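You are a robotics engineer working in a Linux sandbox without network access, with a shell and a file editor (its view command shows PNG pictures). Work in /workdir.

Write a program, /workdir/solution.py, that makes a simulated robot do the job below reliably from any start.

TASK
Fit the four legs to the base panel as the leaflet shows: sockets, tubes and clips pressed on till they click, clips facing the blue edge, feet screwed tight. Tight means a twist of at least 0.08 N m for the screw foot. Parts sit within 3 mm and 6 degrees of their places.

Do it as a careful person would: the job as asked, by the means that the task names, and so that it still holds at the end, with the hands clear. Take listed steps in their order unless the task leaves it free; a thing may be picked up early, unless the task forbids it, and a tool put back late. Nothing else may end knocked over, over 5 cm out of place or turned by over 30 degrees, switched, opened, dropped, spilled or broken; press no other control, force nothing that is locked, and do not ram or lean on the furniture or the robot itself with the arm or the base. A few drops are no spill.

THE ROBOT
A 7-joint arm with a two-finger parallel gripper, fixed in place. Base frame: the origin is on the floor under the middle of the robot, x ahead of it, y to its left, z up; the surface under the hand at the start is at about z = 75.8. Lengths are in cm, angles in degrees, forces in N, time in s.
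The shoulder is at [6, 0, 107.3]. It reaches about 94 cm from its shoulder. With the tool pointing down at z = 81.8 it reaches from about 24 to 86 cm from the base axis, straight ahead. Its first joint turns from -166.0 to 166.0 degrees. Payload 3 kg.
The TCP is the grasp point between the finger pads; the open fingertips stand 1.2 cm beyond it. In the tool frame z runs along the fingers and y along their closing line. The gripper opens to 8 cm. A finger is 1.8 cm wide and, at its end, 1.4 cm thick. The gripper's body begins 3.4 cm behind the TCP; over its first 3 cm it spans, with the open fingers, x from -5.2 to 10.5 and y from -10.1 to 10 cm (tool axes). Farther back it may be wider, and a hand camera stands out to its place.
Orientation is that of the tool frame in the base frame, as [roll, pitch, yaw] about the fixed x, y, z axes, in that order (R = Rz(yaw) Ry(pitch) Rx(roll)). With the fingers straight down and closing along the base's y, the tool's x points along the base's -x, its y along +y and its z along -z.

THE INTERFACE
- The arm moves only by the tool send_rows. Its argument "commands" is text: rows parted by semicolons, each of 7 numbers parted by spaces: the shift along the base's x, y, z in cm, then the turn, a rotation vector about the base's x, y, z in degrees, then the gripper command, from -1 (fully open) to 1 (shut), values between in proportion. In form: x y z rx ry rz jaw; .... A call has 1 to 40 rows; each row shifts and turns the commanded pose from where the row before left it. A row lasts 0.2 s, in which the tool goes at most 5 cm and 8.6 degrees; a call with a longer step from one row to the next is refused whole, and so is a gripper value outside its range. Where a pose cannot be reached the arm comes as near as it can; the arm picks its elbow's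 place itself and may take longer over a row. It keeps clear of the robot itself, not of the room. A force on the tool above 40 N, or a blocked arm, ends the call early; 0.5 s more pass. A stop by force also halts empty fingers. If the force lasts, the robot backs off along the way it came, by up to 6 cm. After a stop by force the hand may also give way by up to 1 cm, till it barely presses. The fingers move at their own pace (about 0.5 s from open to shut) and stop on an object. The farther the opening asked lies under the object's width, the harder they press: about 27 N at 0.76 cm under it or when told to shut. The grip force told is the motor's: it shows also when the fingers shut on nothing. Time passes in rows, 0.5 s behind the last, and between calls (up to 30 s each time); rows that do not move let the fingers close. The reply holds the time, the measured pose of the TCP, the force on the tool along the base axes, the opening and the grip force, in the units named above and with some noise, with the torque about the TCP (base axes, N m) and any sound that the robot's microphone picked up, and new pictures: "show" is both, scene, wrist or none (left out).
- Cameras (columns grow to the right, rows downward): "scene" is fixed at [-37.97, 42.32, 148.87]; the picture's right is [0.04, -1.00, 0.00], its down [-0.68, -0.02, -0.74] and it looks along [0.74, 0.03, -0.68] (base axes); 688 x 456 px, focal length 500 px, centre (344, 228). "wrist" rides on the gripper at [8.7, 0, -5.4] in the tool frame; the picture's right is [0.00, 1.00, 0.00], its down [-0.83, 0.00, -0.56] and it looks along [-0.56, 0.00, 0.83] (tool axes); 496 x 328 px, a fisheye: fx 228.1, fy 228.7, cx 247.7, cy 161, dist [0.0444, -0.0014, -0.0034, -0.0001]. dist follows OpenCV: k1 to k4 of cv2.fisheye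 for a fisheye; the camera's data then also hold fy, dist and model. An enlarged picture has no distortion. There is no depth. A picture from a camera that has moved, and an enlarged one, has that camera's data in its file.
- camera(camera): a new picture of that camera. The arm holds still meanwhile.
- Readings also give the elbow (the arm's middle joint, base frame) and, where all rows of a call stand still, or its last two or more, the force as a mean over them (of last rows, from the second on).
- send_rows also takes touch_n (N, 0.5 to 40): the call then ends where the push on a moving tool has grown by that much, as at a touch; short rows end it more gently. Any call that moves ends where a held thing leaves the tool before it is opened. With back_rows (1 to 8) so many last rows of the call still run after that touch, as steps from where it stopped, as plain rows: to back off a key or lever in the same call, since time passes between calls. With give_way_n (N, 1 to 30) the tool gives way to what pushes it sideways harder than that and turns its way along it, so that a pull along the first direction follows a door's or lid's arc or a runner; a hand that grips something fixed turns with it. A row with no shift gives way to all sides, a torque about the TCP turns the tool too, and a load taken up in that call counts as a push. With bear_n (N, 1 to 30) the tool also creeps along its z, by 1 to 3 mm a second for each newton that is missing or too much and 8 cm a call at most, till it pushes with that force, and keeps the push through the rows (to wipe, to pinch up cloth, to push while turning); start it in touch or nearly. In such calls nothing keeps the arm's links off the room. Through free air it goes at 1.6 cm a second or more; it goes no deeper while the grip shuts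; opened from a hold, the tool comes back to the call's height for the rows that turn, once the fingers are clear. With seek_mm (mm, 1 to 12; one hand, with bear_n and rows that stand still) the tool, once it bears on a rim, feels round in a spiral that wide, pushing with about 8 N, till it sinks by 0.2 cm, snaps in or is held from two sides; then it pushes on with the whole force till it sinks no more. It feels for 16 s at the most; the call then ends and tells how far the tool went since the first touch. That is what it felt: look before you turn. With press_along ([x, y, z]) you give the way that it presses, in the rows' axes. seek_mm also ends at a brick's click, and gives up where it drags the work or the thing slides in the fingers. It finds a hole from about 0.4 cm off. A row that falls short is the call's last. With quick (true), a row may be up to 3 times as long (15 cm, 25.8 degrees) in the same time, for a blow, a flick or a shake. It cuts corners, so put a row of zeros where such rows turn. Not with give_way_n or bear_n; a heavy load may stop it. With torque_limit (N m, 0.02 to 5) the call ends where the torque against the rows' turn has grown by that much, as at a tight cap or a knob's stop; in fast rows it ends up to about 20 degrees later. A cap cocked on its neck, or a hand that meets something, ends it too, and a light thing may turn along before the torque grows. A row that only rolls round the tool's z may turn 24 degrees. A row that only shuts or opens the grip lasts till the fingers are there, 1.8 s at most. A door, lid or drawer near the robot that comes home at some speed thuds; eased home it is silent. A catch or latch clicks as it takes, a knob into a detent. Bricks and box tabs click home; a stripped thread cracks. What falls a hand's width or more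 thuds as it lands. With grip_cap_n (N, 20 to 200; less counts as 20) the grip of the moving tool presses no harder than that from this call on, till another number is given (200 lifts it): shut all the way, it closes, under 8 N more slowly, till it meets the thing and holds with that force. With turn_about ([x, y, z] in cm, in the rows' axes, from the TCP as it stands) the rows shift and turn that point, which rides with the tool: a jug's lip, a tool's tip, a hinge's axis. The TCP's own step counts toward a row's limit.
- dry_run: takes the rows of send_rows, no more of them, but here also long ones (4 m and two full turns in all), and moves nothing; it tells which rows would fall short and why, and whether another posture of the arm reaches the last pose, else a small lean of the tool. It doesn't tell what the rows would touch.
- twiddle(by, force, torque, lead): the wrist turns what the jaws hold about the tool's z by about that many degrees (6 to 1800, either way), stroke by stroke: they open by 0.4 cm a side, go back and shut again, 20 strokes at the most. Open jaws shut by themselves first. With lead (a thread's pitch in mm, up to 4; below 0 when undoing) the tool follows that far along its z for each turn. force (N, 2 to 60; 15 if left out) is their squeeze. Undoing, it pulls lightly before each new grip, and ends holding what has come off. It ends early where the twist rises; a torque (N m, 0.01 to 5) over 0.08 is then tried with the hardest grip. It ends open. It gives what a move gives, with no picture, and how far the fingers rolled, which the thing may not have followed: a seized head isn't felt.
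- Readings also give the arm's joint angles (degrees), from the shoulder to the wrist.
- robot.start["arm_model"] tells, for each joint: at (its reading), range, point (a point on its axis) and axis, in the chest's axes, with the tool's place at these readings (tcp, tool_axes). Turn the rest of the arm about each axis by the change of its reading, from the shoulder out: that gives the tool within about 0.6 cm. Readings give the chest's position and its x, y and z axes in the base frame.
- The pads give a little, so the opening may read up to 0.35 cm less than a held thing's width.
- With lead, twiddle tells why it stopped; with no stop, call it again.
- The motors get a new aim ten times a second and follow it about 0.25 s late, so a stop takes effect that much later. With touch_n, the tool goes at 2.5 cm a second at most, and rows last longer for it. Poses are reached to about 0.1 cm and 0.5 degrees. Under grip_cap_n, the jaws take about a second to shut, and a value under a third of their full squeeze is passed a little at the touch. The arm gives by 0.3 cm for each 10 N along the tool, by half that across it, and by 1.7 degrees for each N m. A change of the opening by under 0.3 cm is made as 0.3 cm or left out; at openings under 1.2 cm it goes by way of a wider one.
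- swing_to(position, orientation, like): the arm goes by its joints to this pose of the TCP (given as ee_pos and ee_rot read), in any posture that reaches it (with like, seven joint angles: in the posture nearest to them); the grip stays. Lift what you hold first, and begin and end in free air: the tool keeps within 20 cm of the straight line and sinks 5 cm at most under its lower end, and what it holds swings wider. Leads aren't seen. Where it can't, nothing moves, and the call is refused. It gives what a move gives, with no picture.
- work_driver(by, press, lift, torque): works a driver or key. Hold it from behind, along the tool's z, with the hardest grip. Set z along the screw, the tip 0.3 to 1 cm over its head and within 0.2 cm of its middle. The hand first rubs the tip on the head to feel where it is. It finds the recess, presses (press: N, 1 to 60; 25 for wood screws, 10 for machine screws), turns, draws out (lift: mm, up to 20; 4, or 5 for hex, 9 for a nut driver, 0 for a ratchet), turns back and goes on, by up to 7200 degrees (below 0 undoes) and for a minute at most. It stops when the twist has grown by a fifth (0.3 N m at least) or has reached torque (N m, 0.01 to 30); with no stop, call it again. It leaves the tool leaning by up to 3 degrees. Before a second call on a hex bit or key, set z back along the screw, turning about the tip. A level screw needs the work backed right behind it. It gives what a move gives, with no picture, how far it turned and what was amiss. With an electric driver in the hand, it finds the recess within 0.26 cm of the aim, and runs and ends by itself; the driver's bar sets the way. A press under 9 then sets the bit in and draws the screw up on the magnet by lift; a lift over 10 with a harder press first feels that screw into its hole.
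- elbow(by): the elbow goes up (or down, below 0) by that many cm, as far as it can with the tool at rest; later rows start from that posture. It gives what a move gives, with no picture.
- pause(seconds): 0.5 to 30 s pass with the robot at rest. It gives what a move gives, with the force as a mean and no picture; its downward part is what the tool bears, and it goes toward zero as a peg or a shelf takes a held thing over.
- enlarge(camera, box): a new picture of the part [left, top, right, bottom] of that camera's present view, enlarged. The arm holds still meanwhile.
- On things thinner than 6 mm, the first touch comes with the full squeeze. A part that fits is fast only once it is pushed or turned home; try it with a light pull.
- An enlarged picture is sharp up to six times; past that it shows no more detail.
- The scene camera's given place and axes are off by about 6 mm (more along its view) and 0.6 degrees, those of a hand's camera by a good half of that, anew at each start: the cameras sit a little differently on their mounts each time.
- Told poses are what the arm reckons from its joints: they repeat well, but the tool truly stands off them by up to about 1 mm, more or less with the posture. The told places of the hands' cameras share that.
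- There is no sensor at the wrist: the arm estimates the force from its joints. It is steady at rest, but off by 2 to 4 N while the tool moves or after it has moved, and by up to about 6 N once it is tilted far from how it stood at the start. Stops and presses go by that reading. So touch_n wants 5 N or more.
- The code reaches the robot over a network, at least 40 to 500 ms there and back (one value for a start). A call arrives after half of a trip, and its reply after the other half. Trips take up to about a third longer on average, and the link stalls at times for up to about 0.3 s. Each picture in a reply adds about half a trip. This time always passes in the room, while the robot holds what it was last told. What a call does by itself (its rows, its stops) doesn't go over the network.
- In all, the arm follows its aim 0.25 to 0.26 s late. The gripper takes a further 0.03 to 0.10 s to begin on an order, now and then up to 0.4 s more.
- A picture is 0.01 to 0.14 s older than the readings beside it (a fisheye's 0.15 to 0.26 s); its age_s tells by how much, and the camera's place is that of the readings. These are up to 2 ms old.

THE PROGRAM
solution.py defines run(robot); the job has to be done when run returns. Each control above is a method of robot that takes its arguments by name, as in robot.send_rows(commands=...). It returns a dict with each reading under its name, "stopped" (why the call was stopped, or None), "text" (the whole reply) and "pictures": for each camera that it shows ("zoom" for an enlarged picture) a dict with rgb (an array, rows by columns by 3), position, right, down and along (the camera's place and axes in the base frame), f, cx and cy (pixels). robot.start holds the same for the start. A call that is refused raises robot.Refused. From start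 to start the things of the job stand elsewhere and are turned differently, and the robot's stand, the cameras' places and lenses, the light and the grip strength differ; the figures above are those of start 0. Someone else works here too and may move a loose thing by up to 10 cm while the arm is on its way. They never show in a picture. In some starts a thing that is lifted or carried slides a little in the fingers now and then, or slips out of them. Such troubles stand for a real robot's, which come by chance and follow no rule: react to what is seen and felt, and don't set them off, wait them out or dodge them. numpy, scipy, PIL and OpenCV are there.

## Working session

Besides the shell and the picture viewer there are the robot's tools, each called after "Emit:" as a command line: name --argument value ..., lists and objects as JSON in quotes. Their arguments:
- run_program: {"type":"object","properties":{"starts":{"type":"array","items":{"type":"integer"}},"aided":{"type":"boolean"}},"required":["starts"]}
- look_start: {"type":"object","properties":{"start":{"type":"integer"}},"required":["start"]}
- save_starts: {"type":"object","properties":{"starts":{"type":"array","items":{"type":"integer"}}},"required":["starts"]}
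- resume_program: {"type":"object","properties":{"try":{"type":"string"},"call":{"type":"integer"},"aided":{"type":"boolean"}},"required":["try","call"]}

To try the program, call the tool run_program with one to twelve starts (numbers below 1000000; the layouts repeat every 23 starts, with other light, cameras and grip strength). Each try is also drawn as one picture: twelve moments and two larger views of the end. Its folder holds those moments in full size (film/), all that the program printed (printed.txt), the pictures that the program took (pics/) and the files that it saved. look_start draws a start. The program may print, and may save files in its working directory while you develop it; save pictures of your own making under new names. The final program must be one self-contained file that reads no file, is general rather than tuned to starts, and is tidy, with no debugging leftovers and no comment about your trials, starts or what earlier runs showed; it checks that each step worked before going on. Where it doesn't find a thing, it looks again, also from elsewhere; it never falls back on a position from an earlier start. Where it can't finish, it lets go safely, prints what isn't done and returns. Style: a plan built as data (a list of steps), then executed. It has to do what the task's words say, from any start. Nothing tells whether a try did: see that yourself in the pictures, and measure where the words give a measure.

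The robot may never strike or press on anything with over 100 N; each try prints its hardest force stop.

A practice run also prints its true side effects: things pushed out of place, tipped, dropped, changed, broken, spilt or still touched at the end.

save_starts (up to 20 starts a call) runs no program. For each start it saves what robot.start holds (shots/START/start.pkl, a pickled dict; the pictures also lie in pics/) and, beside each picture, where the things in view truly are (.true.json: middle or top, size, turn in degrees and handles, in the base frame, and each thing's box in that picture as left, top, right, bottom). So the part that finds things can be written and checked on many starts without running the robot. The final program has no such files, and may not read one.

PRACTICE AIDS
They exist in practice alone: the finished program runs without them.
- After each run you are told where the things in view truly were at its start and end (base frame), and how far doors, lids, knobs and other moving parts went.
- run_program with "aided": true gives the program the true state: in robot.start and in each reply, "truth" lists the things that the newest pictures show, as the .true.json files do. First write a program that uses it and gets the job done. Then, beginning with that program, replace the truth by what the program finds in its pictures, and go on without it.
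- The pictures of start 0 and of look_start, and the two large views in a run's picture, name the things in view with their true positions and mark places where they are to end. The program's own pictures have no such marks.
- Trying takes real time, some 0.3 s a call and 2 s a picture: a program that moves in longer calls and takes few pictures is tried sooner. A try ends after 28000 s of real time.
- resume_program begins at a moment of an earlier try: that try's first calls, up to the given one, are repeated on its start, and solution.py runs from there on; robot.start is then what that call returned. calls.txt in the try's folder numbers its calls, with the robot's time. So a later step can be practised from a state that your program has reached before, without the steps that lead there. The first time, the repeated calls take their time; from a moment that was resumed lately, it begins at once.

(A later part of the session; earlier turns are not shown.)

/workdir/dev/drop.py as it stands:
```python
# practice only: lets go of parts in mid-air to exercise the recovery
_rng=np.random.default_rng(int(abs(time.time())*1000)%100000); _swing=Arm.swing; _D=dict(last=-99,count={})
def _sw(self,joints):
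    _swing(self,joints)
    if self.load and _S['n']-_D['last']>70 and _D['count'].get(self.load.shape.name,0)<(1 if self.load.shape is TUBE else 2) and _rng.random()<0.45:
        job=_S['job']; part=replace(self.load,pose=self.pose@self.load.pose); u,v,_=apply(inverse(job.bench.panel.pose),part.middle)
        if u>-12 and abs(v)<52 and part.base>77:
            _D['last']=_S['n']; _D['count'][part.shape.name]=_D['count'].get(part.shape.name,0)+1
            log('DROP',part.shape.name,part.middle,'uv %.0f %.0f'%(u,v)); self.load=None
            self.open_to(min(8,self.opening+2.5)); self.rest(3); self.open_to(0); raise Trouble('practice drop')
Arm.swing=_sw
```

Emit:
resume_program --try "022_start37" --call 348 --aided true

```text
start 37: the program ran to its end; ended at 819 s after 77 calls; force stops 0; side effects: none; picture: runs/025_start37/film.png
truly, at the start (base frame, cm): leg socket middle [18.4, 34.1, 75.9], turned -140.0 degrees; leg socket middle [61.4, 1.1, 75.9], turned -101.0 degrees; leg socket middle [33.2, 50.6, 75.9], turned 44.0 degrees; leg socket middle [85.1, 23.1, 75.9], turned 112.0 degrees; leg tube middle [21.7, 43.4, 75.6], turned 66.0 degrees; leg tube middle [72.4, 14.0, 75.6], turned 122.0 degrees; leg tube middle [32.2, 71.7, 75.6], turned 90.0 degrees; leg tube middle [93.1, 0.2, 75.6], turned -49.0 degrees; kickboard clip middle [52.9, 47.1, 75.2], turned 52.0 degrees; kickboard clip middle [72.1, 30.5, 75.2], turned -134.0 degrees; screw foot middle [6.9, 51.3, 76.6], turned 138.0 degrees; screw foot middle [86.0, -4.8, 76.6], turned 96.0 degrees; screw foot middle [16.3, 62.0, 76.6], turned 88.0 degrees; screw foot middle [78.4, -16.6, 76.6], turned -146.0 degrees; drilled block middle [75.0, -0.7, 75.6],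 turned -45.0 degrees
truly, at the end (base frame, cm): leg socket middle [54.3, 11.9, 76.7], turned -135.0 degrees; leg socket middle [65.9, 23.5, 76.7], turned 45.0 degrees; leg socket middle [44.7, 44.7, 76.7], turned -135.0 degrees; leg socket middle [33.1, 33.1, 76.7], turned -45.0 degrees; leg tube middle [54.3, 11.9, 82.1], turned -172.0 degrees; leg tube middle [65.9, 23.5, 82.1], turned -55.0 degrees; leg tube middle [44.7, 44.7, 82.1], turned -25.0 degrees; leg tube middle [33.1, 33.1, 82.1], turned 93.0 degrees; kickboard clip middle [52.9, 47.1, 75.2], turned 52.0 degrees; kickboard clip middle [72.1, 30.5, 75.2], turned -134.0 degrees; screw foot middle [6.9, 51.3, 76.6], turned 138.0 degrees; screw foot middle [86.0, -4.8, 76.6], turned 96.0 degrees; screw foot middle [16.3, 62.0, 76.6], turned 88.0 degrees; screw foot middle [78.4, -16.6, 76.6], turned -146.0 degrees
```

```bash
cd /workdir; dev/mk dev/drop.py
```

```text
(no output)
```

Emit:
run_program --starts '[46,47,48,49,51,52,53]' --aided true

```text
start 46: the program ran to its end; ended at 1762 s after 914 calls; force stops 0; side effects: none; picture: runs/026_start46/film.png
truly, at the start (base frame, cm): leg socket middle [24.1, 45.2, 75.9], turned 61.0 degrees; leg socket middle [80.2, -1.0, 75.9], turned -65.0 degrees; leg socket middle [47.9, 65.7, 75.9], turned 77.0 degrees; leg socket middle [71.0, 44.6, 75.9], turned 105.0 degrees; leg tube middle [16.0, 67.1, 75.6], turned 42.0 degrees; leg tube middle [47.5, 11.1, 75.6], turned -146.0 degrees; leg tube middle [6.0, 60.3, 75.6], turned 82.0 degrees; leg tube middle [87.9, 21.5, 75.6], turned -45.0 degrees; kickboard clip middle [30.2, 53.7, 75.2], turned 48.0 degrees; kickboard clip middle [78.0, 26.6, 75.2], turned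 -180.0 degrees; screw foot middle [23.8, 78.8, 76.6], turned -54.0 degrees; screw foot middle [92.4, 8.8, 76.6], turned -131.0 degrees; screw foot middle [11.2, 49.7, 75.9], turned -3.0 degrees; screw foot middle [42.7, 19.1, 76.6], turned -165.0 degrees; drilled block middle [22.9, 62.4, 75.6], turned -47.0 degrees
truly, at the end (base frame, cm): leg socket middle [65.9, 30.6, 76.7], turned 45.0 degrees; leg socket middle [44.7, 51.8, 76.7], turned 135.0 degrees; leg socket middle [33.1, 40.2, 76.7], turned -135.0 degrees; leg socket middle [54.3, 19.0, 76.7], turned -135.0 degrees; leg tube middle [44.7, 51.8, 82.1], turned 149.0 degrees; leg tube middle [65.9, 30.6, 82.1], turned 4.0 degrees; leg tube middle [33.1, 40.2, 82.1], turned 104.0 degrees; leg tube middle [54.2, 18.9, 82.1], turned -14.0 degrees; kickboard clip middle [32.6, 39.8, 79.9], turned -46.0 degrees; kickboard clip middle [53.9, 18.5, 79.9], turned -45.0 degrees; screw foot middle [65.9, 30.5, 87.7], turned 75.0 degrees; screw foot middle [54.2, 18.9, 87.7], turned -24.0 degrees; screw foot middle [33.1, 40.1, 87.7], turned -2.0 degrees; screw foot middle [44.7, 51.8, 87.7], turned -26.0 degrees
press on the rear left socket: practice drop
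press on the rear left socket: the part slipped out of the fingers
press on the rear left tube: practice drop
press on the front left clip: practice drop
press on the front right clip: practice drop
put in the rear left foot: practice drop
put in the front left foot: practice drop
put in the front right foot: the foot is not where it was
All four legs are fitted.

start 47: the program ran to its end; ended at 1653 s after 796 calls; force stops 0; side effects: none; picture: runs/026_start47/film.png
truly, at the start (base frame, cm): leg socket middle [41.3, 52.6, 75.9], turned 52.0 degrees; leg socket middle [41.1, -47.0, 75.9], turned 178.0 degrees; leg socket middle [43.3, 27.3, 75.9], turned -43.0 degrees; leg socket middle [71.8, -41.2, 75.9], turned -106.0 degrees; leg tube middle [69.7, 24.0, 75.6], turned 104.0 degrees; leg tube middle [68.5, -10.1, 75.6], turned 41.0 degrees; leg tube middle [56.1, 25.9, 75.6], turned 161.0 degrees; leg tube middle [51.2, -26.3, 75.6], turned -118.0 degrees; kickboard clip middle [69.7, 7.5, 75.2], turned -60.0 degrees; kickboard clip middle [62.8, -24.9, 75.2], turned 23.0 degrees; screw foot middle [50.1, 51.5, 76.6], turned 103.0 degrees; screw foot middle [34.1, -23.1, 76.6], turned 19.0 degrees; screw foot middle [58.7, 48.1, 76.6], turned 133.0 degrees; screw foot middle [55.3, -50.0, 76.6], turned 114.0 degrees; drilled block middle [47.5, 38.5, 75.6], turned -90.0 degrees
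truly, at the end (base frame, cm): leg socket middle [58.2, 15.0, 76.7], turned 0.0 degrees; leg socket middle [41.8, 15.0, 76.7], turned 0.0 degrees; leg socket middle [58.2, -15.0, 76.7], turned -90.0 degrees; leg socket middle [41.8, -15.0, 76.7], turned 180.0 degrees; leg tube middle [41.8, 15.0, 82.1], turned 60.0 degrees; leg tube middle [58.2, -15.0, 82.1], turned -124.0 degrees; leg tube middle [58.2, 15.0, 82.1], turned 98.0 degrees; leg tube middle [41.8, -15.0, 82.1], turned -90.0 degrees; kickboard clip middle [41.2, -15.0, 79.9], turned -90.0 degrees; kickboard clip middle [41.2, 15.0, 79.9], turned -90.0 degrees; screw foot middle [58.1, 14.9, 87.7], turned 107.0 degrees; screw foot middle [41.9, 15.0, 87.7], turned 113.0 degrees; screw foot middle [58.2, -15.0, 87.7], turned 117.0 degrees; screw foot middle [41.8, -15.0, 87.7], turned 85.0 degrees
press on the rear left socket: practice drop
press on the front left socket: practice drop
press on the rear left tube: practice drop
press on the front left clip: practice drop
press on the front right clip: practice drop
press on the front right clip: the clip is not where it was
put in the rear left foot: practice drop
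put in the front right foot: practice drop
All four legs are fitted.

start 48: the program ran to its end; ended at 3553 s after 2314 calls; force stops 0; side effects: ul foot0 on the floor; picture: runs/026_start48/film.png
truly, at the start (base frame, cm): leg socket middle [13.7, 45.6, 75.9], turned -46.0 degrees; leg socket middle [49.4, 7.4, 75.9], turned -40.0 degrees; leg socket middle [50.4, 57.0, 75.9], turned -62.0 degrees; leg socket middle [58.9, 18.2, 75.9], turned -110.0 degrees; leg tube middle [-4.1, 55.5, 75.6], turned -167.0 degrees; leg tube middle [64.0, -8.9, 75.5], turned -106.0 degrees; leg tube middle [13.8, 78.1, 75.6], turned -100.0 degrees; leg tube middle [70.1, -6.0, 75.6], turned 169.0 degrees; kickboard clip middle [30.7, 66.1, 75.2], turned -167.0 degrees; kickboard clip middle [82.0, 30.0, 75.2], turned 55.0 degrees; screw foot middle [21.8, 33.5, 76.6], turned 15.0 degrees; screw foot middle [77.9, -1.6, 76.6], turned 22.0 degrees; screw foot middle [2.6, 68.7, 76.6], turned -32.0 degrees; screw foot middle [82.9, 9.6, 76.6], turned -41.0 degrees; drilled block middle [13.4, 60.8, 75.6], turned -45.0 degrees; leaflet middle [67.5, 65.7, 87.3], turned -51.0 degrees
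truly, at the end (base frame, cm): leg socket middle [47.2, 19.0, 76.7], turned 45.0 degrees; leg socket middle [58.8, 30.5, 76.7], turned 135.0 degrees; leg socket middle [37.6, 51.7, 76.7], turned -45.0 degrees; leg socket middle [26.0, 40.2, 76.7], turned 135.0 degrees; leg tube middle [47.2, 19.0, 82.1], turned -45.0 degrees; leg tube middle [58.9, 30.5, 82.1], turned -32.0 degrees; leg tube middle [37.6, 51.7, 82.1], turned -133.0 degrees; leg tube middle [26.0, 40.2, 82.1], turned 106.0 degrees; kickboard clip middle [25.6, 39.7, 79.9], turned -45.0 degrees; kickboard clip middle [46.8, 18.5, 79.9], turned -44.0 degrees; screw foot middle [13.3, 56.1, 2.6], turned 57.0 degrees; screw foot middle [58.9, 30.5, 87.7], turned 115.0 degrees; screw foot middle [26.0, 40.2, 87.7], turned 86.0 degrees; screw foot middle [37.6, 51.6, 87.7], turned -64.0 degrees
press on the front left socket: practice drop
press on the front right socket: practice drop
press on the rear left tube: practice drop
press on the front left clip: practice drop
press on the front right clip: practice drop
put in the front left foot: practice drop
put in the front left foot: the foot is not where it was
put in the front left foot: the foot is not where it was
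put in the front left foot: practice drop
put in the front right foot: no foot is to be seen
put in the front right foot: no foot is to be seen
put in the front right foot: no foot is to be seen
put in the front right foot: no foot is to be seen
put in the front right foot: no foot is to be seen
put in the front right foot: no foot is to be seen
put in the front right foot: no foot is to be seen
put in the front right foot: no foot is to be seen
put in the front right foot: no foot is to be seen
put in the front right foot: no foot is to be seen
put in the front right foot: no foot is to be seen
put in the front right foot: no foot is to be seen
Not done: put in the front right foot; screw the front right foot tight; take the hand away

start 49: the program ran to its end; ended at 2287 s after 1593 calls; force stops 0; side effects: none; picture: runs/026_start49/film.png
truly, at the start (base frame, cm): leg socket middle [42.7, 54.7, 75.9], turned -97.0 degrees; leg socket middle [42.0, -23.0, 75.9], turned 65.0 degrees; leg socket middle [62.5, 29.0, 75.9], turned 153.0 degrees; leg socket middle [52.4, -24.5, 75.9], turned -48.0 degrees; leg tube middle [38.6, 35.1, 75.6], turned 124.0 degrees; leg tube middle [36.8, -44.6, 75.6], turned -146.0 degrees; leg tube middle [76.7, 42.5, 75.6], turned 119.0 degrees; leg tube middle [73.7, -13.0, 75.6], turned 141.0 degrees; kickboard clip middle [75.4, 12.0, 75.2], turned 161.0 degrees; kickboard clip middle [69.0, -25.7, 75.2], turned 175.0 degrees; screw foot middle [51.8, 32.3, 76.6], turned -117.0 degrees; screw foot middle [74.8, -36.0, 76.6], turned -148.0 degrees; screw foot middle [56.8, 56.0, 76.6], turned 15.0 degrees; screw foot middle [52.3, -41.8, 76.6], turned -75.0 degrees; drilled block middle [52.5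, 43.5, 75.6], turned -90.0 degrees
truly, at the end (base frame, cm): leg socket middle [63.2, -10.0, 76.7], turned -90.0 degrees; leg socket middle [46.8, 20.0, 76.7], turned 90.0 degrees; leg socket middle [46.8, -10.0, 76.8], turned 180.0 degrees; leg socket middle [63.2, 20.0, 76.7], turned 0.0 degrees; leg tube middle [63.2, 20.0, 82.1], turned 90.0 degrees; leg tube middle [63.2, -10.0, 82.1], turned -80.0 degrees; leg tube middle [46.8, 20.0, 82.1], turned 77.0 degrees; leg tube middle [100.2, -51.8, 75.6], turned -51.0 degrees; kickboard clip middle [75.4, 12.0, 75.2], turned 161.0 degrees; kickboard clip middle [68.6, -26.9, 75.2], turned 153.0 degrees; screw foot middle [51.8, 32.3, 76.6], turned -117.0 degrees; screw foot middle [74.8, -36.0, 76.6], turned -148.0 degrees; screw foot middle [56.8, 56.0, 76.6], turned 15.0 degrees; screw foot middle [52.3, -41.8, 76.6], turned -75.0 degrees
press on the front right socket: practice drop
press on the rear right tube: practice drop
press on the front right tube: no tube is to be seen
press on the front right tube: no tube is to be seen
press on the front right tube: no tube is to be seen
press on the front right tube: no tube is to be seen
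press on the front right tube: no tube is to be seen
press on the front right tube: no tube is to be seen
press on the front right tube: no tube is to be seen
press on the front right tube: no tube is to be seen
press on the front right tube: no tube is to be seen
press on the front right tube: no tube is to be seen
press on the front right tube: no tube is to be seen
press on the front right tube: no tube is to be seen
Not done: press on the front right tube; press on the front left clip; press on the front right clip; put in the rear left foot; screw the rear left foot tight; put in the rear right foot; screw the rear right foot tight; put in the front left foot; screw the front left foot tight; put in the front right foot; screw the front right foot tight; take the hand away

start 51: the program ran to its end; ended at 879 s after 309 calls; force stops 0; side effects: none; picture: runs/026_start51/film.png
truly, at the start (base frame, cm): leg socket middle [38.0, 68.0, 75.9], turned 118.0 degrees; leg socket middle [84.2, 30.4, 75.9], turned -139.0 degrees; leg socket middle [24.9, 60.0, 75.9], turned 14.0 degrees; leg socket middle [64.2, 51.5, 75.9], turned -130.0 degrees; leg tube middle [23.4, 83.2, 75.6], turned -158.0 degrees; leg tube middle [85.1, 10.8, 75.6], turned -148.0 degrees; leg tube middle [7.3, 68.6, 75.6], turned 51.0 degrees; leg tube middle [65.1, 21.2, 75.6], turned 132.0 degrees; kickboard clip middle [37.6, 81.1, 75.2], turned -171.0 degrees; kickboard clip middle [68.8, 39.4, 75.2], turned -145.0 degrees; screw foot middle [0.6, 65.7, 76.6], turned -20.0 degrees; screw foot middle [50.2, 13.2, 76.6], turned -156.0 degrees; screw foot middle [21.9, 37.1, 76.6], turned -16.0 degrees; screw foot middle [74.4, -3.4, 76.6], turned -150.0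 degrees; drilled block middle [16.9, 64.4, 75.6], turned -45.0 degrees
truly, at the end (base frame, cm): leg socket middle [51.0, 80.2, 76.5], turned -178.0 degrees; leg socket middle [62.3, 34.1, 76.7], turned -135.0 degrees; leg socket middle [41.2, 55.3, 76.7], turned 135.0 degrees; leg socket middle [65.5, 43.1, 76.6], turned -150.0 degrees; leg tube middle [23.4, 83.2, 75.6], turned -158.0 degrees; leg tube middle [85.1, 10.8, 75.6], turned -148.0 degrees; leg tube middle [7.3, 68.6, 75.6], turned 51.0 degrees; leg tube middle [65.1, 21.2, 75.6], turned 132.0 degrees; kickboard clip middle [37.6, 81.1, 75.2], turned -171.0 degrees; kickboard clip middle [69.1, 38.9, 75.2], turned -146.0 degrees; screw foot middle [0.6, 65.7, 76.6], turned -20.0 degrees; screw foot middle [50.2, 13.2, 76.6], turned -156.0 degrees; screw foot middle [21.9, 37.1, 76.6], turned -16.0 degrees; screw foot middle [74.4, -3.4, 76.6], turned -150.0 degrees
press on the rear left socket: practice drop
press on the rear right socket: the part slipped out of the fingers
press on the rear right socket: the part slipped out of the fingers
press on the rear right socket: practice drop
press on the front left socket: no socket can be gripped
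press on the front left socket: no socket can be gripped
press on the front left socket: no socket can be gripped
press on the front left socket: no socket can be gripped
press on the front left socket: no socket can be gripped
press on the front left socket: no socket can be gripped
press on the front left socket: no socket can be gripped
press on the front left socket: no socket can be gripped
press on the front left socket: no socket can be gripped
press on the front left socket: no socket can be gripped
press on the front left socket: no socket can be gripped
press on the front left socket: no socket can be gripped
Not done: press on the front left socket; press on the front right socket; press on the rear left tube; press on the rear right tube; press on the front left tube; press on the front right tube; press on the front left clip; press on the front right clip; put in the rear left foot; screw the rear left foot tight; put in the rear right foot; screw the rear right foot tight; put in the front left foot; screw the front left foot tight; put in the front right foot; screw the front right foot tight; take the hand away

start 52: the program ran to its end; ended at 3989 s after 977 calls; force stops 0; side effects: none; picture: runs/026_start52/film.png
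truly, at the start (base frame, cm): leg socket middle [10.3, 40.2, 75.9], turned 82.0 degrees; leg socket middle [72.5, -9.1, 75.9], turned 62.0 degrees; leg socket middle [18.7, 50.7, 75.9], turned -128.0 degrees; leg socket middle [58.8, 16.1, 75.9], turned 141.0 degrees; leg tube middle [34.6, 57.9, 75.6], turned 147.0 degrees; leg tube middle [45.8, 4.1, 75.6], turned -14.0 degrees; leg tube middle [5.4, 63.9, 75.6], turned 31.0 degrees; leg tube middle [80.6, 2.0, 75.6], turned 113.0 degrees; kickboard clip middle [23.5, 77.3, 75.2], turned 95.0 degrees; kickboard clip middle [67.2, 21.4, 75.2], turned -95.0 degrees; screw foot middle [-2.9, 51.6, 76.6], turned 82.0 degrees; screw foot middle [83.5, 22.8, 76.6], turned -138.0 degrees; screw foot middle [15.2, 32.2, 76.6], turned -164.0 degrees; screw foot middle [58.9, -0.3, 77.2], turned -44.0 degrees; drilled block middle [11.1, 56.4, 75.6], turned -51.0 degrees
truly, at the end (base frame, cm): leg socket middle [43.7, 15.4, 76.6], turned 45.0 degrees; leg socket middle [34.1, 48.2, 76.7], turned -135.0 degrees; leg socket middle [55.3, 27.0, 76.8], turned -135.0 degrees; leg socket middle [22.5, 36.6, 76.7], turned -135.0 degrees; leg tube middle [34.1, 48.2, 82.1], turned 67.0 degrees; leg tube middle [55.2, 27.1, 82.2], turned -35.0 degrees; leg tube middle [22.5, 36.6, 82.1], turned 105.0 degrees; leg tube middle [43.7, 15.4, 82.2], turned -86.0 degrees; kickboard clip middle [22.0, 36.2, 79.9], turned -45.0 degrees; kickboard clip middle [43.3, 15.0, 79.9], turned -45.0 degrees; screw foot middle [34.1, 48.2, 87.7], turned 100.0 degrees; screw foot middle [22.5, 36.7, 87.7], turned 42.0 degrees; screw foot middle [43.7, 15.5, 87.8], turned -6.0 degrees; screw foot middle [55.2, 27.1, 87.8], turned -64.0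 degrees
press on the rear left socket: practice drop
press on the rear left tube: practice drop
press on the front left clip: practice drop
press on the front right clip: practice drop
put in the rear right foot: practice drop
put in the front right foot: practice drop
screw the front right foot tight: the foot did not come down tight
screw the front right foot tight: the foot did not come down tight
screw the front right foot tight: the foot did not come down tight
screw the front right foot tight: the foot did not come down tight
screw the front right foot tight: the foot did not come down tight
screw the front right foot tight: the foot did not come down tight
screw the front right foot tight: the foot did not come down tight
screw the front right foot tight: the foot did not come down tight
screw the front right foot tight: the foot did not come down tight
screw the front right foot tight: the foot did not come down tight
screw the front right foot tight: the foot did not come down tight
screw the front right foot tight: the foot did not come down tight
Not done: screw the front right foot tight; take the hand away

start 53: the program ran to its end; ended at 2091 s after 865 calls; force stops 1, the hardest at 40 N; side effects: none; picture: runs/026_start53/film.png
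truly, at the start (base frame, cm): leg socket middle [39.2, 44.3, 75.9], turned -5.0 degrees; leg socket middle [54.2, -4.8, 75.9], turned 54.0 degrees; leg socket middle [56.2, 49.4, 75.9], turned -89.0 degrees; leg socket middle [74.4, -11.6, 75.9], turned -19.0 degrees; leg tube middle [68.5, 37.2, 75.6], turned 51.0 degrees; leg tube middle [33.6, 8.2, 75.5], turned 177.0 degrees; leg tube middle [59.3, 42.7, 75.6], turned -172.0 degrees; leg tube middle [71.0, 14.7, 75.6], turned -47.0 degrees; kickboard clip middle [43.7, 69.2, 75.2], turned 28.0 degrees; kickboard clip middle [67.5, 1.8, 75.2], turned -146.0 degrees; screw foot middle [48.3, 47.5, 76.6], turned 104.0 degrees; screw foot middle [33.8, -7.2, 76.6], turned -140.0 degrees; screw foot middle [33.0, 32.9, 76.6], turned 79.0 degrees; screw foot middle [38.9, -21.2, 76.6], turned -117.0 degrees; drilled block middle [47.5, 58.5, 75.6], turned -90.0 degrees
truly, at the end (base frame, cm): leg socket middle [58.2, 35.0, 76.7], turned 90.0 degrees; leg socket middle [58.2, 5.0, 76.7], turned 180.0 degrees; leg socket middle [41.8, 35.0, 76.7], turned -90.0 degrees; leg socket middle [41.8, 5.0, 76.7], turned -90.0 degrees; leg tube middle [41.8, 35.0, 82.1], turned 120.0 degrees; leg tube middle [41.8, 5.0, 82.1], turned -94.0 degrees; leg tube middle [58.2, 34.9, 82.1], turned 152.0 degrees; leg tube middle [58.2, 5.0, 82.1], turned -41.0 degrees; kickboard clip middle [41.2, 35.0, 79.9], turned -91.0 degrees; kickboard clip middle [41.2, 5.0, 79.9], turned -90.0 degrees; screw foot middle [41.8, 5.0, 87.7], turned 160.0 degrees; screw foot middle [41.8, 35.1, 87.7], turned -65.0 degrees; screw foot middle [58.1, 34.9, 87.7], turned 134.0 degrees; screw foot middle [58.2, 5.0, 87.7], turned -3.0 degrees
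press on the rear left socket: practice drop
press on the front right socket: practice drop
press on the front right clip: practice drop
press on the front right clip: practice drop
put in the rear left foot: practice drop
put in the front right foot: practice drop
put in the front right foot: the foot is not where it was
All four legs are fitted.
```

```bash
cd /workdir; for n in 48 49 51; do echo "--- $n"; grep -E '^(DROP|!!.*slipped)' -A0 runs/026_start$n/log.txt | cut -c1-120; done; echo; grep -n -E '^(!!|==|NUDGE|take|stock|set_down|DROP)' runs/026_start51/log.txt | cut -c1-170 | head -50
```

```text
--- 48
DROP socket [20.11 43.38 84.22] uv -10 21
--
DROP socket [45.22 38.25 81.83] uv 4 0
--
DROP tube [37.63 51.8  85.71] uv 8 15
--
DROP clip [57.26 48.25 96.97] uv 20 -1
--
DROP clip [49.37 43.89 84.72] uv 11 1
--
DROP foot [19.37 63.91 92.93] uv 4 36
--
DROP foot [26.05 40.15 91.5 ] uv -8 15
--- 49
DROP socket [52.21  5.42 84.17] uv -3 0
--
DROP tube [ 67.87 -11.14  88.22] uv 13 -16
--- 51
DROP socket [39.79 62.18 84.11] uv 12 21
--
!! press on the rear right socket: the part slipped out of the fingers
--
!! press on the rear right socket: the part slipped out of the fingers
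--
DROP socket [69.35 31.29 83.9 ] uv 11 -22

45:stock [0, 0, 0, 0, 0] l0.90 b0.90 b0.88 t0.90 t0.89 f0.85 t0.84 t0.80 c0.79 c0.79 f0.78 f0.76 s0.76 s0.76 f0.75 s0.70 s0.63 T 161.55
46:== socket 0 T 161.55
47:take socket [37.89 67.93 75.99] (0, 0, 0) cost 0.20 open 6.10 path 2
61:DROP socket [39.79 62.18 84.11] uv 12 21
65:!! press on the rear left socket: practice drop
74:stock [0, 0, 0, 0, 0] l0.90 b0.90 b0.88 t0.90 t0.89 f0.85 t0.84 t0.80 c0.79 c0.79 f0.78 f0.76 s0.76 s0.76 f0.75 s0.63 s0.74 T 200.31
75:== socket 0 T 200.31
76:take socket [24.84 60.02 75.98] (0, 0, 0) cost 0.20 open 6.10 path 2
111:== socket 1 T 232.51
112:take socket [64.06 51.41 76.  ] (0, 0, 0) cost 0.20 open 6.10 path 2
123:!! press on the rear right socket: the part slipped out of the fingers
132:stock [0, 0, 0, 0, 0] l0.90 b0.90 b0.88 t0.90 t0.89 f0.85 t0.84 t0.80 c0.79 c0.79 f0.78 f0.76 f0.75 s0.63 s0.74 s0.68 T 251.23
133:== socket 1 T 251.23
134:take socket [65.25 50.64 75.98] (0, 15, 0) cost 0.61 open 6.10 path 2
148:!! press on the rear right socket: the part slipped out of the fingers
157:stock [0, 0, 0, 0, 0] l0.90 b0.90 b0.88 t0.90 t0.89 f0.85 t0.84 t0.80 c0.79 c0.79 f0.78 f0.76 f0.75 s0.63 s0.74 s0.57 T 275.95
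158:== socket 1 T 275.95
159:take socket [84.08 30.32 75.95] (0, -15, 0) cost 1.71 open 6.10 path 2
172:DROP socket [69.35 31.29 83.9 ] uv 11 -22
176:!! press on the rear right socket: practice drop
185:stock [0, 0, 0, 0, 0] l0.90 b0.90 b0.88 t0.90 t0.89 f0.85 t0.84 t0.80 c0.79 c0.79 f0.78 f0.76 f0.75 s0.74 s0.57 s0.77 T 299.84
186:== socket 1 T 299.84
187:take socket [75.18 26.34 76.54] ('collar', 90) cost 2.86 open 6.10 path 2
199:set_down [47.71 42.11 78.43] 1
211:take socket [48.71 41.75 77.8 ] (0, 0, 0) cost 0.20 open 6.10 path 2
247:== socket 2 T 413.73
248:NUDGE socket [65.47 43.08 76.54] False
264:stock [0, 0, 0, 0, 0] l0.90 b0.90 b0.88 t0.90 t0.89 f0.85 t0.84 t0.80 c0.79 c0.79 f0.78 f0.76 f0.75 s0.74 s0.57 T 541.38
265:NUDGE socket [48.81 79.11 76.53] True
266:NUDGE socket [65.47 43.08 76.54] False
281:stock [0, 0, 0, 0, 0] l0.90 b0.90 b0.88 t0.90 t0.89 f0.85 t0.84 t0.80 c0.79 c0.79 f0.78 f0.76 f0.75 s0.74 s0.57 T 661.07
282:NUDGE socket [50.99 80.18 76.54] True
283:NUDGE socket [65.47 43.08 76.54] False
284:NUDGE socket [50.99 80.18 76.54] False
285:!! press on the front left socket: no socket can be gripped
294:stock [0, 0, 0, 0, 0] l0.90 b0.90 b0.88 t0.90 t0.89 f0.85 t0.84 t0.80 c0.79 c0.79 f0.78 f0.76 f0.75 s0.74 s0.57 T 798.22
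295:== socket 2 T 798.22
296:NUDGE socket [65.47 43.08 76.54] False
297:NUDGE socket [50.96 80.21 76.52] False
298:!! press on the front left socket: no socket can be gripped
307:stock [0, 0, 0, 0, 0] l0.90 b0.90 b0.88 t0.90 t0.89 f0.85 t0.84 t0.80 c0.79 c0.79 f0.78 f0.76 f0.75 s0.74 s0.57 T 935.85
308:== socket 2 T 935.85
309:NUDGE socket [65.47 43.08 76.54] False
310:NUDGE socket [50.99 80.19 76.53] False
311:!! press on the front left socket: no socket can be gripped
320:stock [0, 0, 0, 0, 0] l0.90 b0.90 b0.88 t0.90 t0.89 f0.85 t0.84 t0.80 c0.79 c0.79 f0.78 f0.76 f0.75 s0.74 s0.57 T 1067.04
321:== socket 2 T 1067.04
322:NUDGE socket [65.47 43.08 76.54] False
323:NUDGE socket [50.98 80.19 76.52] False
324:!! press on the front left socket: no socket can be gripped
```

```bash
cd /workdir; n=$(grep -n 'did not come down tight' runs/026_start52/log.txt | head -1 | cut -d: -f1); sed -n "$((n-22)),$((n+28))p" runs/026_start52/log.txt | grep -v swing | cut -c1-250; grep confirm runs/026_start52/log.txt | head -30 | cut -c1-150
```

```text
    699 send_ 1372.20 [43.81, 15.29, 96.79] [180.0, -0.6, 135.1] F [0.2, -0.7, 0.0] w 7.30 q    
    700 picture [43.7 15.4 88.6] 5.50
confirm 700 score 0.72 off [-0.13 -0.08  0.06] [ 0.3 -0.6 -0. ] TRUE-goal [-0.09 -0.04  0.14] yaw -22.0 tilt 1
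== screw 3
    701 send_ 1374.00 [43.8, 15.3, 96.77] [180.0, -0.6, 135.1] F [0.2, -0.7, -0.1] w 6.99 q    
    703 send_ 1376.60 [43.68, 15.53, 96.7] [-179.9, 0.1, 155.0] F [0.7, -0.5, -1.2] w 6.99 q    
    704 picture [43.7 15.4 88.6] 5.50
confirm 704 score 0.75 off [-0.1  -0.07  0.05] [ 0.2 -0.5 -0. ] TRUE-goal [-0.09 -0.04  0.14] yaw -22.0 tilt 1
    706 send_ 1378.90 [43.58, 15.34, 96.76] [179.9, -0.1, 155.3] F [0.7, 0.3, -1.7] w 6.99 q    
    707 send_ 1382.50 [43.61, 15.35, 90.8] [179.9, -0.1, 155.3] F [0.6, 0.1, -0.3] w 6.99 q   {'touch_n': 9} 
    708 send_ 1383.80 [43.61, 15.35, 90.8] [179.9, -0.1, 155.3] F [0.6, -0.0, -0.2] w 6.99 q    
    709 send_ 1385.00 [43.61, 15.37, 90.71] [-179.7, 0.1, 154.8] F [0.7, -0.5, -0.6] w 6.99 q    
    710 twidd 1432.70 [43.57, 15.46, 90.72] [-180.0, -0.4, 154.6] F [0.9, -0.7, 0.2] w 6.82 q   {'by': 720, 'force': 15, 'torque': 0.15, 'lead': 3.0} fingers rolled: 720.0|strokes: 5
    711 twidd 1481.50 [43.69, 15.45, 90.75] [180.0, -0.2, 154.1] F [0.5, -0.8, -0.5] w 6.73 q   {'by': 720, 'force': 15, 'torque': 0.15, 'lead': 3.0} fingers rolled: 720.0|strokes: 5
    712 twidd 1529.20 [43.76, 15.51, 90.8] [179.5, -0.2, 153.5] F [0.7, -0.5, -1.5] w 6.73 q   {'by': 720, 'force': 15, 'torque': 0.15, 'lead': 3.0} fingers rolled: 720.0|strokes: 5
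    713 twidd 1576.90 [43.77, 15.48, 90.78] [179.0, -0.3, 152.7] F [0.7, 0.6, -0.7] w 6.82 q   {'by': 720, 'force': 15, 'torque': 0.15, 'lead': 3.0} fingers rolled: 720.0|strokes: 5
    714 send_ 1578.20 [43.77, 15.48, 90.78] [179.0, -0.3, 152.7] F [0.8, 1.0, -0.7] w 7.12 q    
    715 send_ 1580.20 [43.72, 15.37, 96.72] [179.0, -0.3, 152.7] F [0.7, -1.1, -1.1] w 7.12 q    
    716 picture [43.7 15.4 88.6] 5.50
confirm 716 score 0.75 off [-0.09 -0.05 -0.01] [ 0.3 -0.2 -0. ] TRUE-goal [-0.09 -0.04  0.1 ] yaw -26.0 tilt 0
!! screw the front right foot tight: the foot did not come down tight
recover
    717 send_ 1581.40 [43.73, 15.37, 96.71] [179.0, -0.3, 152.7] F [0.7, -1.1, -1.2] w 8.00 q    
    719 send_ 1583.50 [43.12, 14.38, 98.03] [176.9, -9.5, 151.0] F [1.5, -1.0, -1.7] w 8.00 q    
    720 picture [43.6 15.5 75.8] 19
    722 send_ 1586.70 [45.85, 13.3, 97.82] [172.1, -11.2, -146.8] F [1.5, 0.7, -1.6] w 8.00 q    
    723 picture [43.6 15.5 75.8] 19
stock [0, 0, 0, 0, 0] l0.88 b0.74 b0.68 T 1426.19
== screw 3
    724 send_ 1588.40 [45.85, 13.3, 97.82] [172.1, -11.2, -146.8] F [1.5, 0.8, -1.6] w 6.99 q    
    726 send_ 1590.80 [43.74, 15.44, 96.72] [179.8, -0.2, -144.8] F [1.2, -0.4, 0.3] w 6.99 q    
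    727 picture [43.7 15.4 88.6] 5.50
confirm 727 score 0.69 off [-0.1  -0.04  0.  ] [-0.3  0.1 -0. ] TRUE-goal [-0.09 -0.04  0.1 ] yaw -26.0 tilt 0
    729 send_ 1593.20 [43.58, 15.34, 96.74] [-179.9, 0.2, -144.8] F [1.0, -0.3, -1.1] w 6.99 q    
    730 send_ 1596.80 [43.6, 15.36, 90.75] [-179.9, 0.2, -144.8] F [0.8, -0.6, -0.5] w 6.99 q   {'touch_n': 9} 
    731 send_ 1598.00 [43.61, 15.36, 90.75] [179.8, -0.2, -144.8] F [1.1, -0.1, -1.5] w 6.99 q    
    732 twidd 1647.60 [43.68, 15.37, 90.72] [179.9, 0.0, -146.0] F [0.3, 0.7, -0.6] w 6.69 q   {'by': 720, 'force': 15, 'torque': 0.15, 'lead': 3.0} fingers rolled: 720.0|strokes: 6
    733 twidd 1695.80 [43.7, 15.42, 90.69] [179.0, -0.6, -146.9] F [1.3, -1.3, -0.7] w 6.71 q   {'by': 720, 'force': 15, 'torque': 0.15, 'lead': 3.0} fingers rolled: 720.0|strokes: 6
    734 twidd 1744.30 [43.87, 15.39, 90.67] [178.2, -0.7, -147.0] F [0.4, -0.9, -0.7] w 6.73 q   {'by': 720, 'force': 15, 'torque': 0.15, 'lead': 3.0} fingers rolled: 720.0|strokes: 6
    735 twidd 1793.40 [43.89, 15.33, 90.5] [178.3, -0.5, -147.5] F [1.2, -1.0, 0.2] w 6.80 q   {'by': 720, 'force': 15, 'torque': 0.15, 'lead': 3.0} fingers rolled: 720.0|strokes: 6
    736 send_ 1794.70 [43.89, 15.33, 90.5] [178.3, -0.5, -147.5] F [1.6, -0.6, 0.2] w 7.11 q    
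    737 send_ 1796.90 [43.96, 15.21, 96.58] [178.3, -0.5, -147.5] F [0.2, -1.0, -1.1] w 7.11 q    
    738 picture [43.7 15.4 88.4] 5.50
confirm 738 score 0.69 off [-0.06 -0.03  0.03] [-0.3  0.5 -0. ] TRUE-goal [-0.09 -0.04  0.13] yaw -33.0 tilt 0
!! screw the front right foot tight: the foot did not come down tight
confirm 99 score 0.72 off [ 0.03  0.   -0.  ] [ 0.4 -0.3  0. ] TRUE-goal [ 0.06 -0.04  0.01] yaw -135.0 tilt 1
confirm 127 score 0.74 off [ 0.01 -0.   -0.  ] [-0.3  0.1  0.3] TRUE-goal [ 0.02 -0.05  0.01] yaw -135.0 tilt 1
confirm 154 score 0.75 off [ 0.03  0.06 -0.04] [ 0.3 -0.4  0. ] TRUE-goal [ 0.05 -0.03  0.01] yaw -135.0 tilt 0
confirm 183 score 0.71 off [0.02 0.01 0.  ] [0.7 0.1 0. ] TRUE-goal [ 0.01 -0.04  0.01] yaw 45.0 tilt 1
confirm 244 score 0.77 off [ 0.08 -0.04  0.04] [-0.  -0.3  0. ] TRUE-goal [ 0.06 -0.04  0.01] yaw 67.0 tilt 0
confirm 283 score 0.78 off [-0.07  0.01  0.05] [0.  0.1 0. ] TRUE-goal [ 0.02 -0.05  0.01] yaw -35.0 tilt 0
confirm 322 score 0.73 off [ 0.02 -0.03  0.04] [ 0.  -0.1  0. ] TRUE-goal [ 0.05 -0.03  0.01] yaw 105.0 tilt 0
confirm 360 score 0.67 off [-0.13 -0.04  0.03] [ 0.   0.5 -0. ] TRUE-goal [ 0.01 -0.04  0.01] yaw -15.0 tilt 0
confirm 450 score 0.65 off [-0.04  0.   -0.01] [-0.  -0.   0.3] TRUE-goal [-0.12 -0.09  0.01] yaw -45.0 tilt 0
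confirm 518 score 0.70 off [-0.03  0.02 -0.01] [ 0.1 -0.4 -0.4] TRUE-goal [-0.05 -0.1   0.01] yaw -45.0 tilt 0
confirm 543 score 0.76 off [-0.05 -0.   -0.01] [-0.1 -0.1  0. ] TRUE-goal [-0.04 -0.04  0.04] yaw 97.0 tilt 0
confirm 547 score 0.77 off [-0.03 -0.02 -0.06] [-0.1 -0.3  0. ] TRUE-goal [-0.04 -0.04  0.04] yaw 97.0 tilt 0
confirm 555 score 0.74 off [ 0.07 -0.11 -0.16] [-0.2  0.1 -0. ] TRUE-goal [ 0.06 -0.04 -0.11] yaw 100.0 tilt 0
confirm 597 score 0.74 off [ 0.01 -0.03  0.03] [-0.   0.3 -0. ] TRUE-goal [ 0.02 -0.05  0.14] yaw -69.0 tilt 0
confirm 601 score 0.75 off [ 0.07 -0.    0.03] [-0.1  0.1 -0. ] TRUE-goal [ 0.02 -0.05  0.14] yaw -69.0 tilt 0
confirm 611 score 0.74 off [-0.1   0.1  -0.04] [-0.3 -0.2  0. ] TRUE-goal [-0.08  0.05  0.02] yaw -64.0 tilt 0
confirm 639 score 0.71 off [-0.03 -0.   -0.05] [-0.5 -0.7  0. ] TRUE-goal [ 0.05 -0.03  0.04] yaw 37.0 tilt 0
confirm 643 score 0.76 off [-0.   -0.02 -0.04] [0.3 0.1 0. ] TRUE-goal [ 0.05 -0.03  0.04] yaw 37.0 tilt 0
confirm 654 score 0.76 off [ 0.07  0.01 -0.08] [ 0.4  0.2 -0. ] TRUE-goal [ 0.05  0.07 -0.02] yaw 42.0 tilt 0
confirm 700 score 0.72 off [-0.13 -0.08  0.06] [ 0.3 -0.6 -0. ] TRUE-goal [-0.09 -0.04  0.14] yaw -22.0 tilt 1
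confirm 704 score 0.75 off [-0.1  -0.07  0.05] [ 0.2 -0.5 -0. ] TRUE-goal [-0.09 -0.04  0.14] yaw -22.0 tilt 1
confirm 716 score 0.75 off [-0.09 -0.05 -0.01] [ 0.3 -0.2 -0. ] TRUE-goal [-0.09 -0.04  0.1 ] yaw -26.0 tilt 0
confirm 727 score 0.69 off [-0.1  -0.04  0.  ] [-0.3  0.1 -0. ] TRUE-goal [-0.09 -0.04  0.1 ] yaw -26.0 tilt 0
confirm 738 score 0.69 off [-0.06 -0.03  0.03] [-0.3  0.5 -0. ] TRUE-goal [-0.09 -0.04  0.13] yaw -33.0 tilt 0
confirm 749 score 0.75 off [-0.06 -0.04  0.03] [-0.  0. -0.] TRUE-goal [-0.09 -0.04  0.13] yaw -33.0 tilt 0
confirm 762 score 0.71 off [ 0.08 -0.02  0.24] [ 0.9 -0.9 -0. ] TRUE-goal [ 0.01 -0.04  0.46] yaw -38.0 tilt 0
confirm 773 score 0.69 off [0.   0.13 0.21] [ 1.   0.6 -0. ] TRUE-goal [ 0.01 -0.04  0.46] yaw -38.0 tilt 0
confirm 784 score 0.71 off [0.01 0.1  0.08] [ 0.5  0.3 -0. ] TRUE-goal [ 0.01 -0.04  0.27] yaw -21.0 tilt 0
confirm 795 score 0.74 off [-0.05  0.06  0.11] [0.2 0.1 0. ] TRUE-goal [ 0.01 -0.04  0.27] yaw -21.0 tilt 0
confirm 805 score 0.74 off [-0.09  0.05  0.09] [ 0.5 -0.1 -0. ] TRUE-goal [-0.09 -0.04  0.21] yaw -15.0 tilt 0
```

```bash
cd /workdir; n=$(grep -n 'stopped: .*force\|40 N' runs/026_start53/log.txt | head -1 | cut -d: -f1); sed -n "$((n-16)),$((n+14))p" runs/026_start53/log.txt | cut -c1-250
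```

```text
    241 send_ 577.00 [45.31, 19.72, 80.18] [179.5, -67.5, -149.3] F [1.6, -0.9, 4.2] w 4.01 q    
    242 send_ 579.20 [45.34, 19.71, 79.27] [-179.8, -67.9, -150.0] F [1.0, -2.2, 3.3] w 4.01 q   {'touch_n': 9} 
    243 send_ 580.90 [45.34, 19.71, 79.28] [-179.8, -67.9, -150.0] F [1.0, -2.2, 3.6] w 4.32 q    
    244 send_ 582.00 [45.34, 19.71, 79.28] [-179.8, -67.9, -150.0] F [1.0, -2.1, 3.6] w 4.72 q    
    245 send_ 583.40 [45.34, 19.71, 79.28] [-179.8, -67.9, -150.0] F [1.0, -2.1, 3.6] w 6.12 q    
    246 send_ 585.90 [50.15, 22.42, 81.52] [-179.8, -67.9, -150.0] F [-0.7, -1.9, 2.4] w 6.12 q    
take socket [45.96 20.01 77.75] (0, 15, 0) cost 0.63 open 6.10 path 2
    247 send_ 589.30 [50.15, 22.42, 81.52] [-179.8, -67.9, -150.0] F [-0.7, -1.7, 2.5] w 6.12 q    
    248 swing 591.30 [49.91, 22.2, 82.14] [179.5, -41.6, -149.4] F [1.1, 0.0, 2.8] w 6.12 q [26, 37, 1, 104, -2, 81, -2] dq 0.9  
    249 swing 593.30 [47.31, 20.79, 84.87] [179.7, -15.0, -149.6] F [0.1, -0.6, 1.1] w 6.12 q [25, 15, 2, 134, -2, 46, -2] dq 1.9  
    250 send_ 594.80 [47.31, 20.81, 84.82] [-179.6, -15.1, -150.2] F [-1.0, -0.2, 2.2] w 6.12 q    
    251 picture [46.  20.  77.8] 5.50
see_again 251 [-0.14 -0.12 -0.03] score 0.75 TRUE-est [-0.02  0.01 -0.03] yaw -53.0 tilt 0
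    252 send_ 597.40 [47.02, 20.84, 84.78] [-180.0, -15.3, -142.6] F [-0.1, 0.6, 2.1] w 6.12 q    
    253 send_ 601.10 [45.83, 19.93, 79.04] [179.9, -15.0, -142.3] F [0.0, -1.8, 1.2] w 6.12 q   {'touch_n': 9} 
    254 send_ 602.70 [45.8, 19.87, 79.06] [179.9, -15.0, -142.3] F [-0.2, -1.8, 1.3] w 6.12 q    
    255 send_ 603.90 [45.79, 19.87, 79.11] [179.8, -15.0, -142.3] F [-0.8, -1.6, 3.4] w 4.05 q    stopped in row 1: the force on the tool passed its limit at 40 N (the readings are from after the stop)
    256 send_ 606.00 [45.84, 19.85, 82.6] [179.8, -15.0, -142.3] F [0.3, -1.0, -0.6] w 4.05 q    
took w 4.05
    257 swing 607.60 [44.57, 12.09, 86.23] [179.6, -15.2, -160.9] F [-0.4, -1.3, 1.1] w 4.05 q [20, 6, -2, 145, 0, 45, -2] dq 3.5  
    258 swing 609.00 [41.73, 5.0, 80.18] [180.0, -15.0, -179.8] F [0.2, -2.1, 1.3] w 4.05 q [8, 11, 0, 153, 4, 32, 4] dq 0.3  
    259 send_ 610.70 [41.72, 4.98, 80.17] [179.9, -15.0, -179.9] F [-0.3, -1.4, 1.2] w 4.05 q    
    260 picture [41.7  5.  77.7] 5.50
see_load 260 score 0.72 tcp moved [-0.1  -0.03  0.06] [-0.2 -0.1  0.3] TRUE-est [-0.01  0.05  0.01] yaw -90.0 tilt 0
aim offset [0. 0.]
    261 send_ 613.60 [41.74, 5.0, 79.66] [179.9, -15.0, -179.9] F [-1.5, 1.3, 2.0] w 4.05 q    
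    262 send_ 615.10 [41.63, 5.08, 79.66] [-179.6, -15.3, -180.0] F [-1.9, 1.0, 1.8] w 4.05 q    
    263 send_ 617.30 [41.71, 4.98, 78.72] [-179.9, -15.1, -179.1] F [-2.8, -0.4, 8.5] w 4.03 q   {'touch_n': 9} 
    264 send_ 618.80 [41.71, 5.01, 78.6] [-179.8, -15.2, -179.1] F [-4.9, -2.5, 11.3] w 4.03 q    
    265 send_ 620.30 [41.72, 4.99, 78.51] [-179.8, -15.2, -179.2] F [-5.4, -3.6, 13.2] w 4.03 q    
    266 send_ 621.90 [41.71, 4.99, 78.47] [-179.9, -15.0, -179.1] F [-3.9, -2.6, 16.4] w 4.03 q    
```

```bash
cd /workdir; ls; ls dev src; wc -l src/*.py; ls runs | tail -20
```

```text
dev
pics
runs
shots
solution.py
src
start0
dev:
cal0.py
cal1.py
dbg.py
drop.py
e1.py
e2.py
e3.py
e4.py
e5.py
e6.py
e7.py
e8.py
ed.py
last
layout0.pkl
layout1.pkl
layout10.pkl
layout11.pkl
layout12.pkl
layout13.pkl
layout14.pkl
layout15.pkl
layout16.pkl
layout17.pkl
layout18.pkl
layout19.pkl
layout2.pkl
layout3.pkl
layout4.pkl
layout5.pkl
layout6.pkl
layout7.pkl
layout8.pkl
layout9.pkl
lib.py
maps.py
mk
mont.py
panel_guess.pkl
probe.py
probe2.py
probe3.py
probe4.py
probe5.py
resume.py
t_clip.py
t_dims.py
t_dump.py
t_ends.py
t_find.py
t_held.py
t_held2.py
t_ik.py
t_job.py
t_odd.py
t_panel.py
t_plan.py
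t_slide.py
t_survey.py
truth.py
v_held.py
vm.py
x0.py

src:
00_base.py
10_shapes.py
20_view.py
30_fit.py
35_find.py
40_arm.py
50_motion.py
60_plan.py
70_job.py
   117 src/00_base.py
   253 src/10_shapes.py
   231 src/20_view.py
   121 src/30_fit.py
   251 src/35_find.py
   219 src/40_arm.py
   201 src/50_motion.py
   304 src/60_plan.py
   560 src/70_job.py
  2257 total
021_start31
021_start32
021_start33
021_start42
022_start35
022_start37
022_start38
022_start39
022_start40
022_start41
022_start50
024_start37
025_start37
026_start46
026_start47
026_start48
026_start49
026_start51
026_start52
026_start53
```

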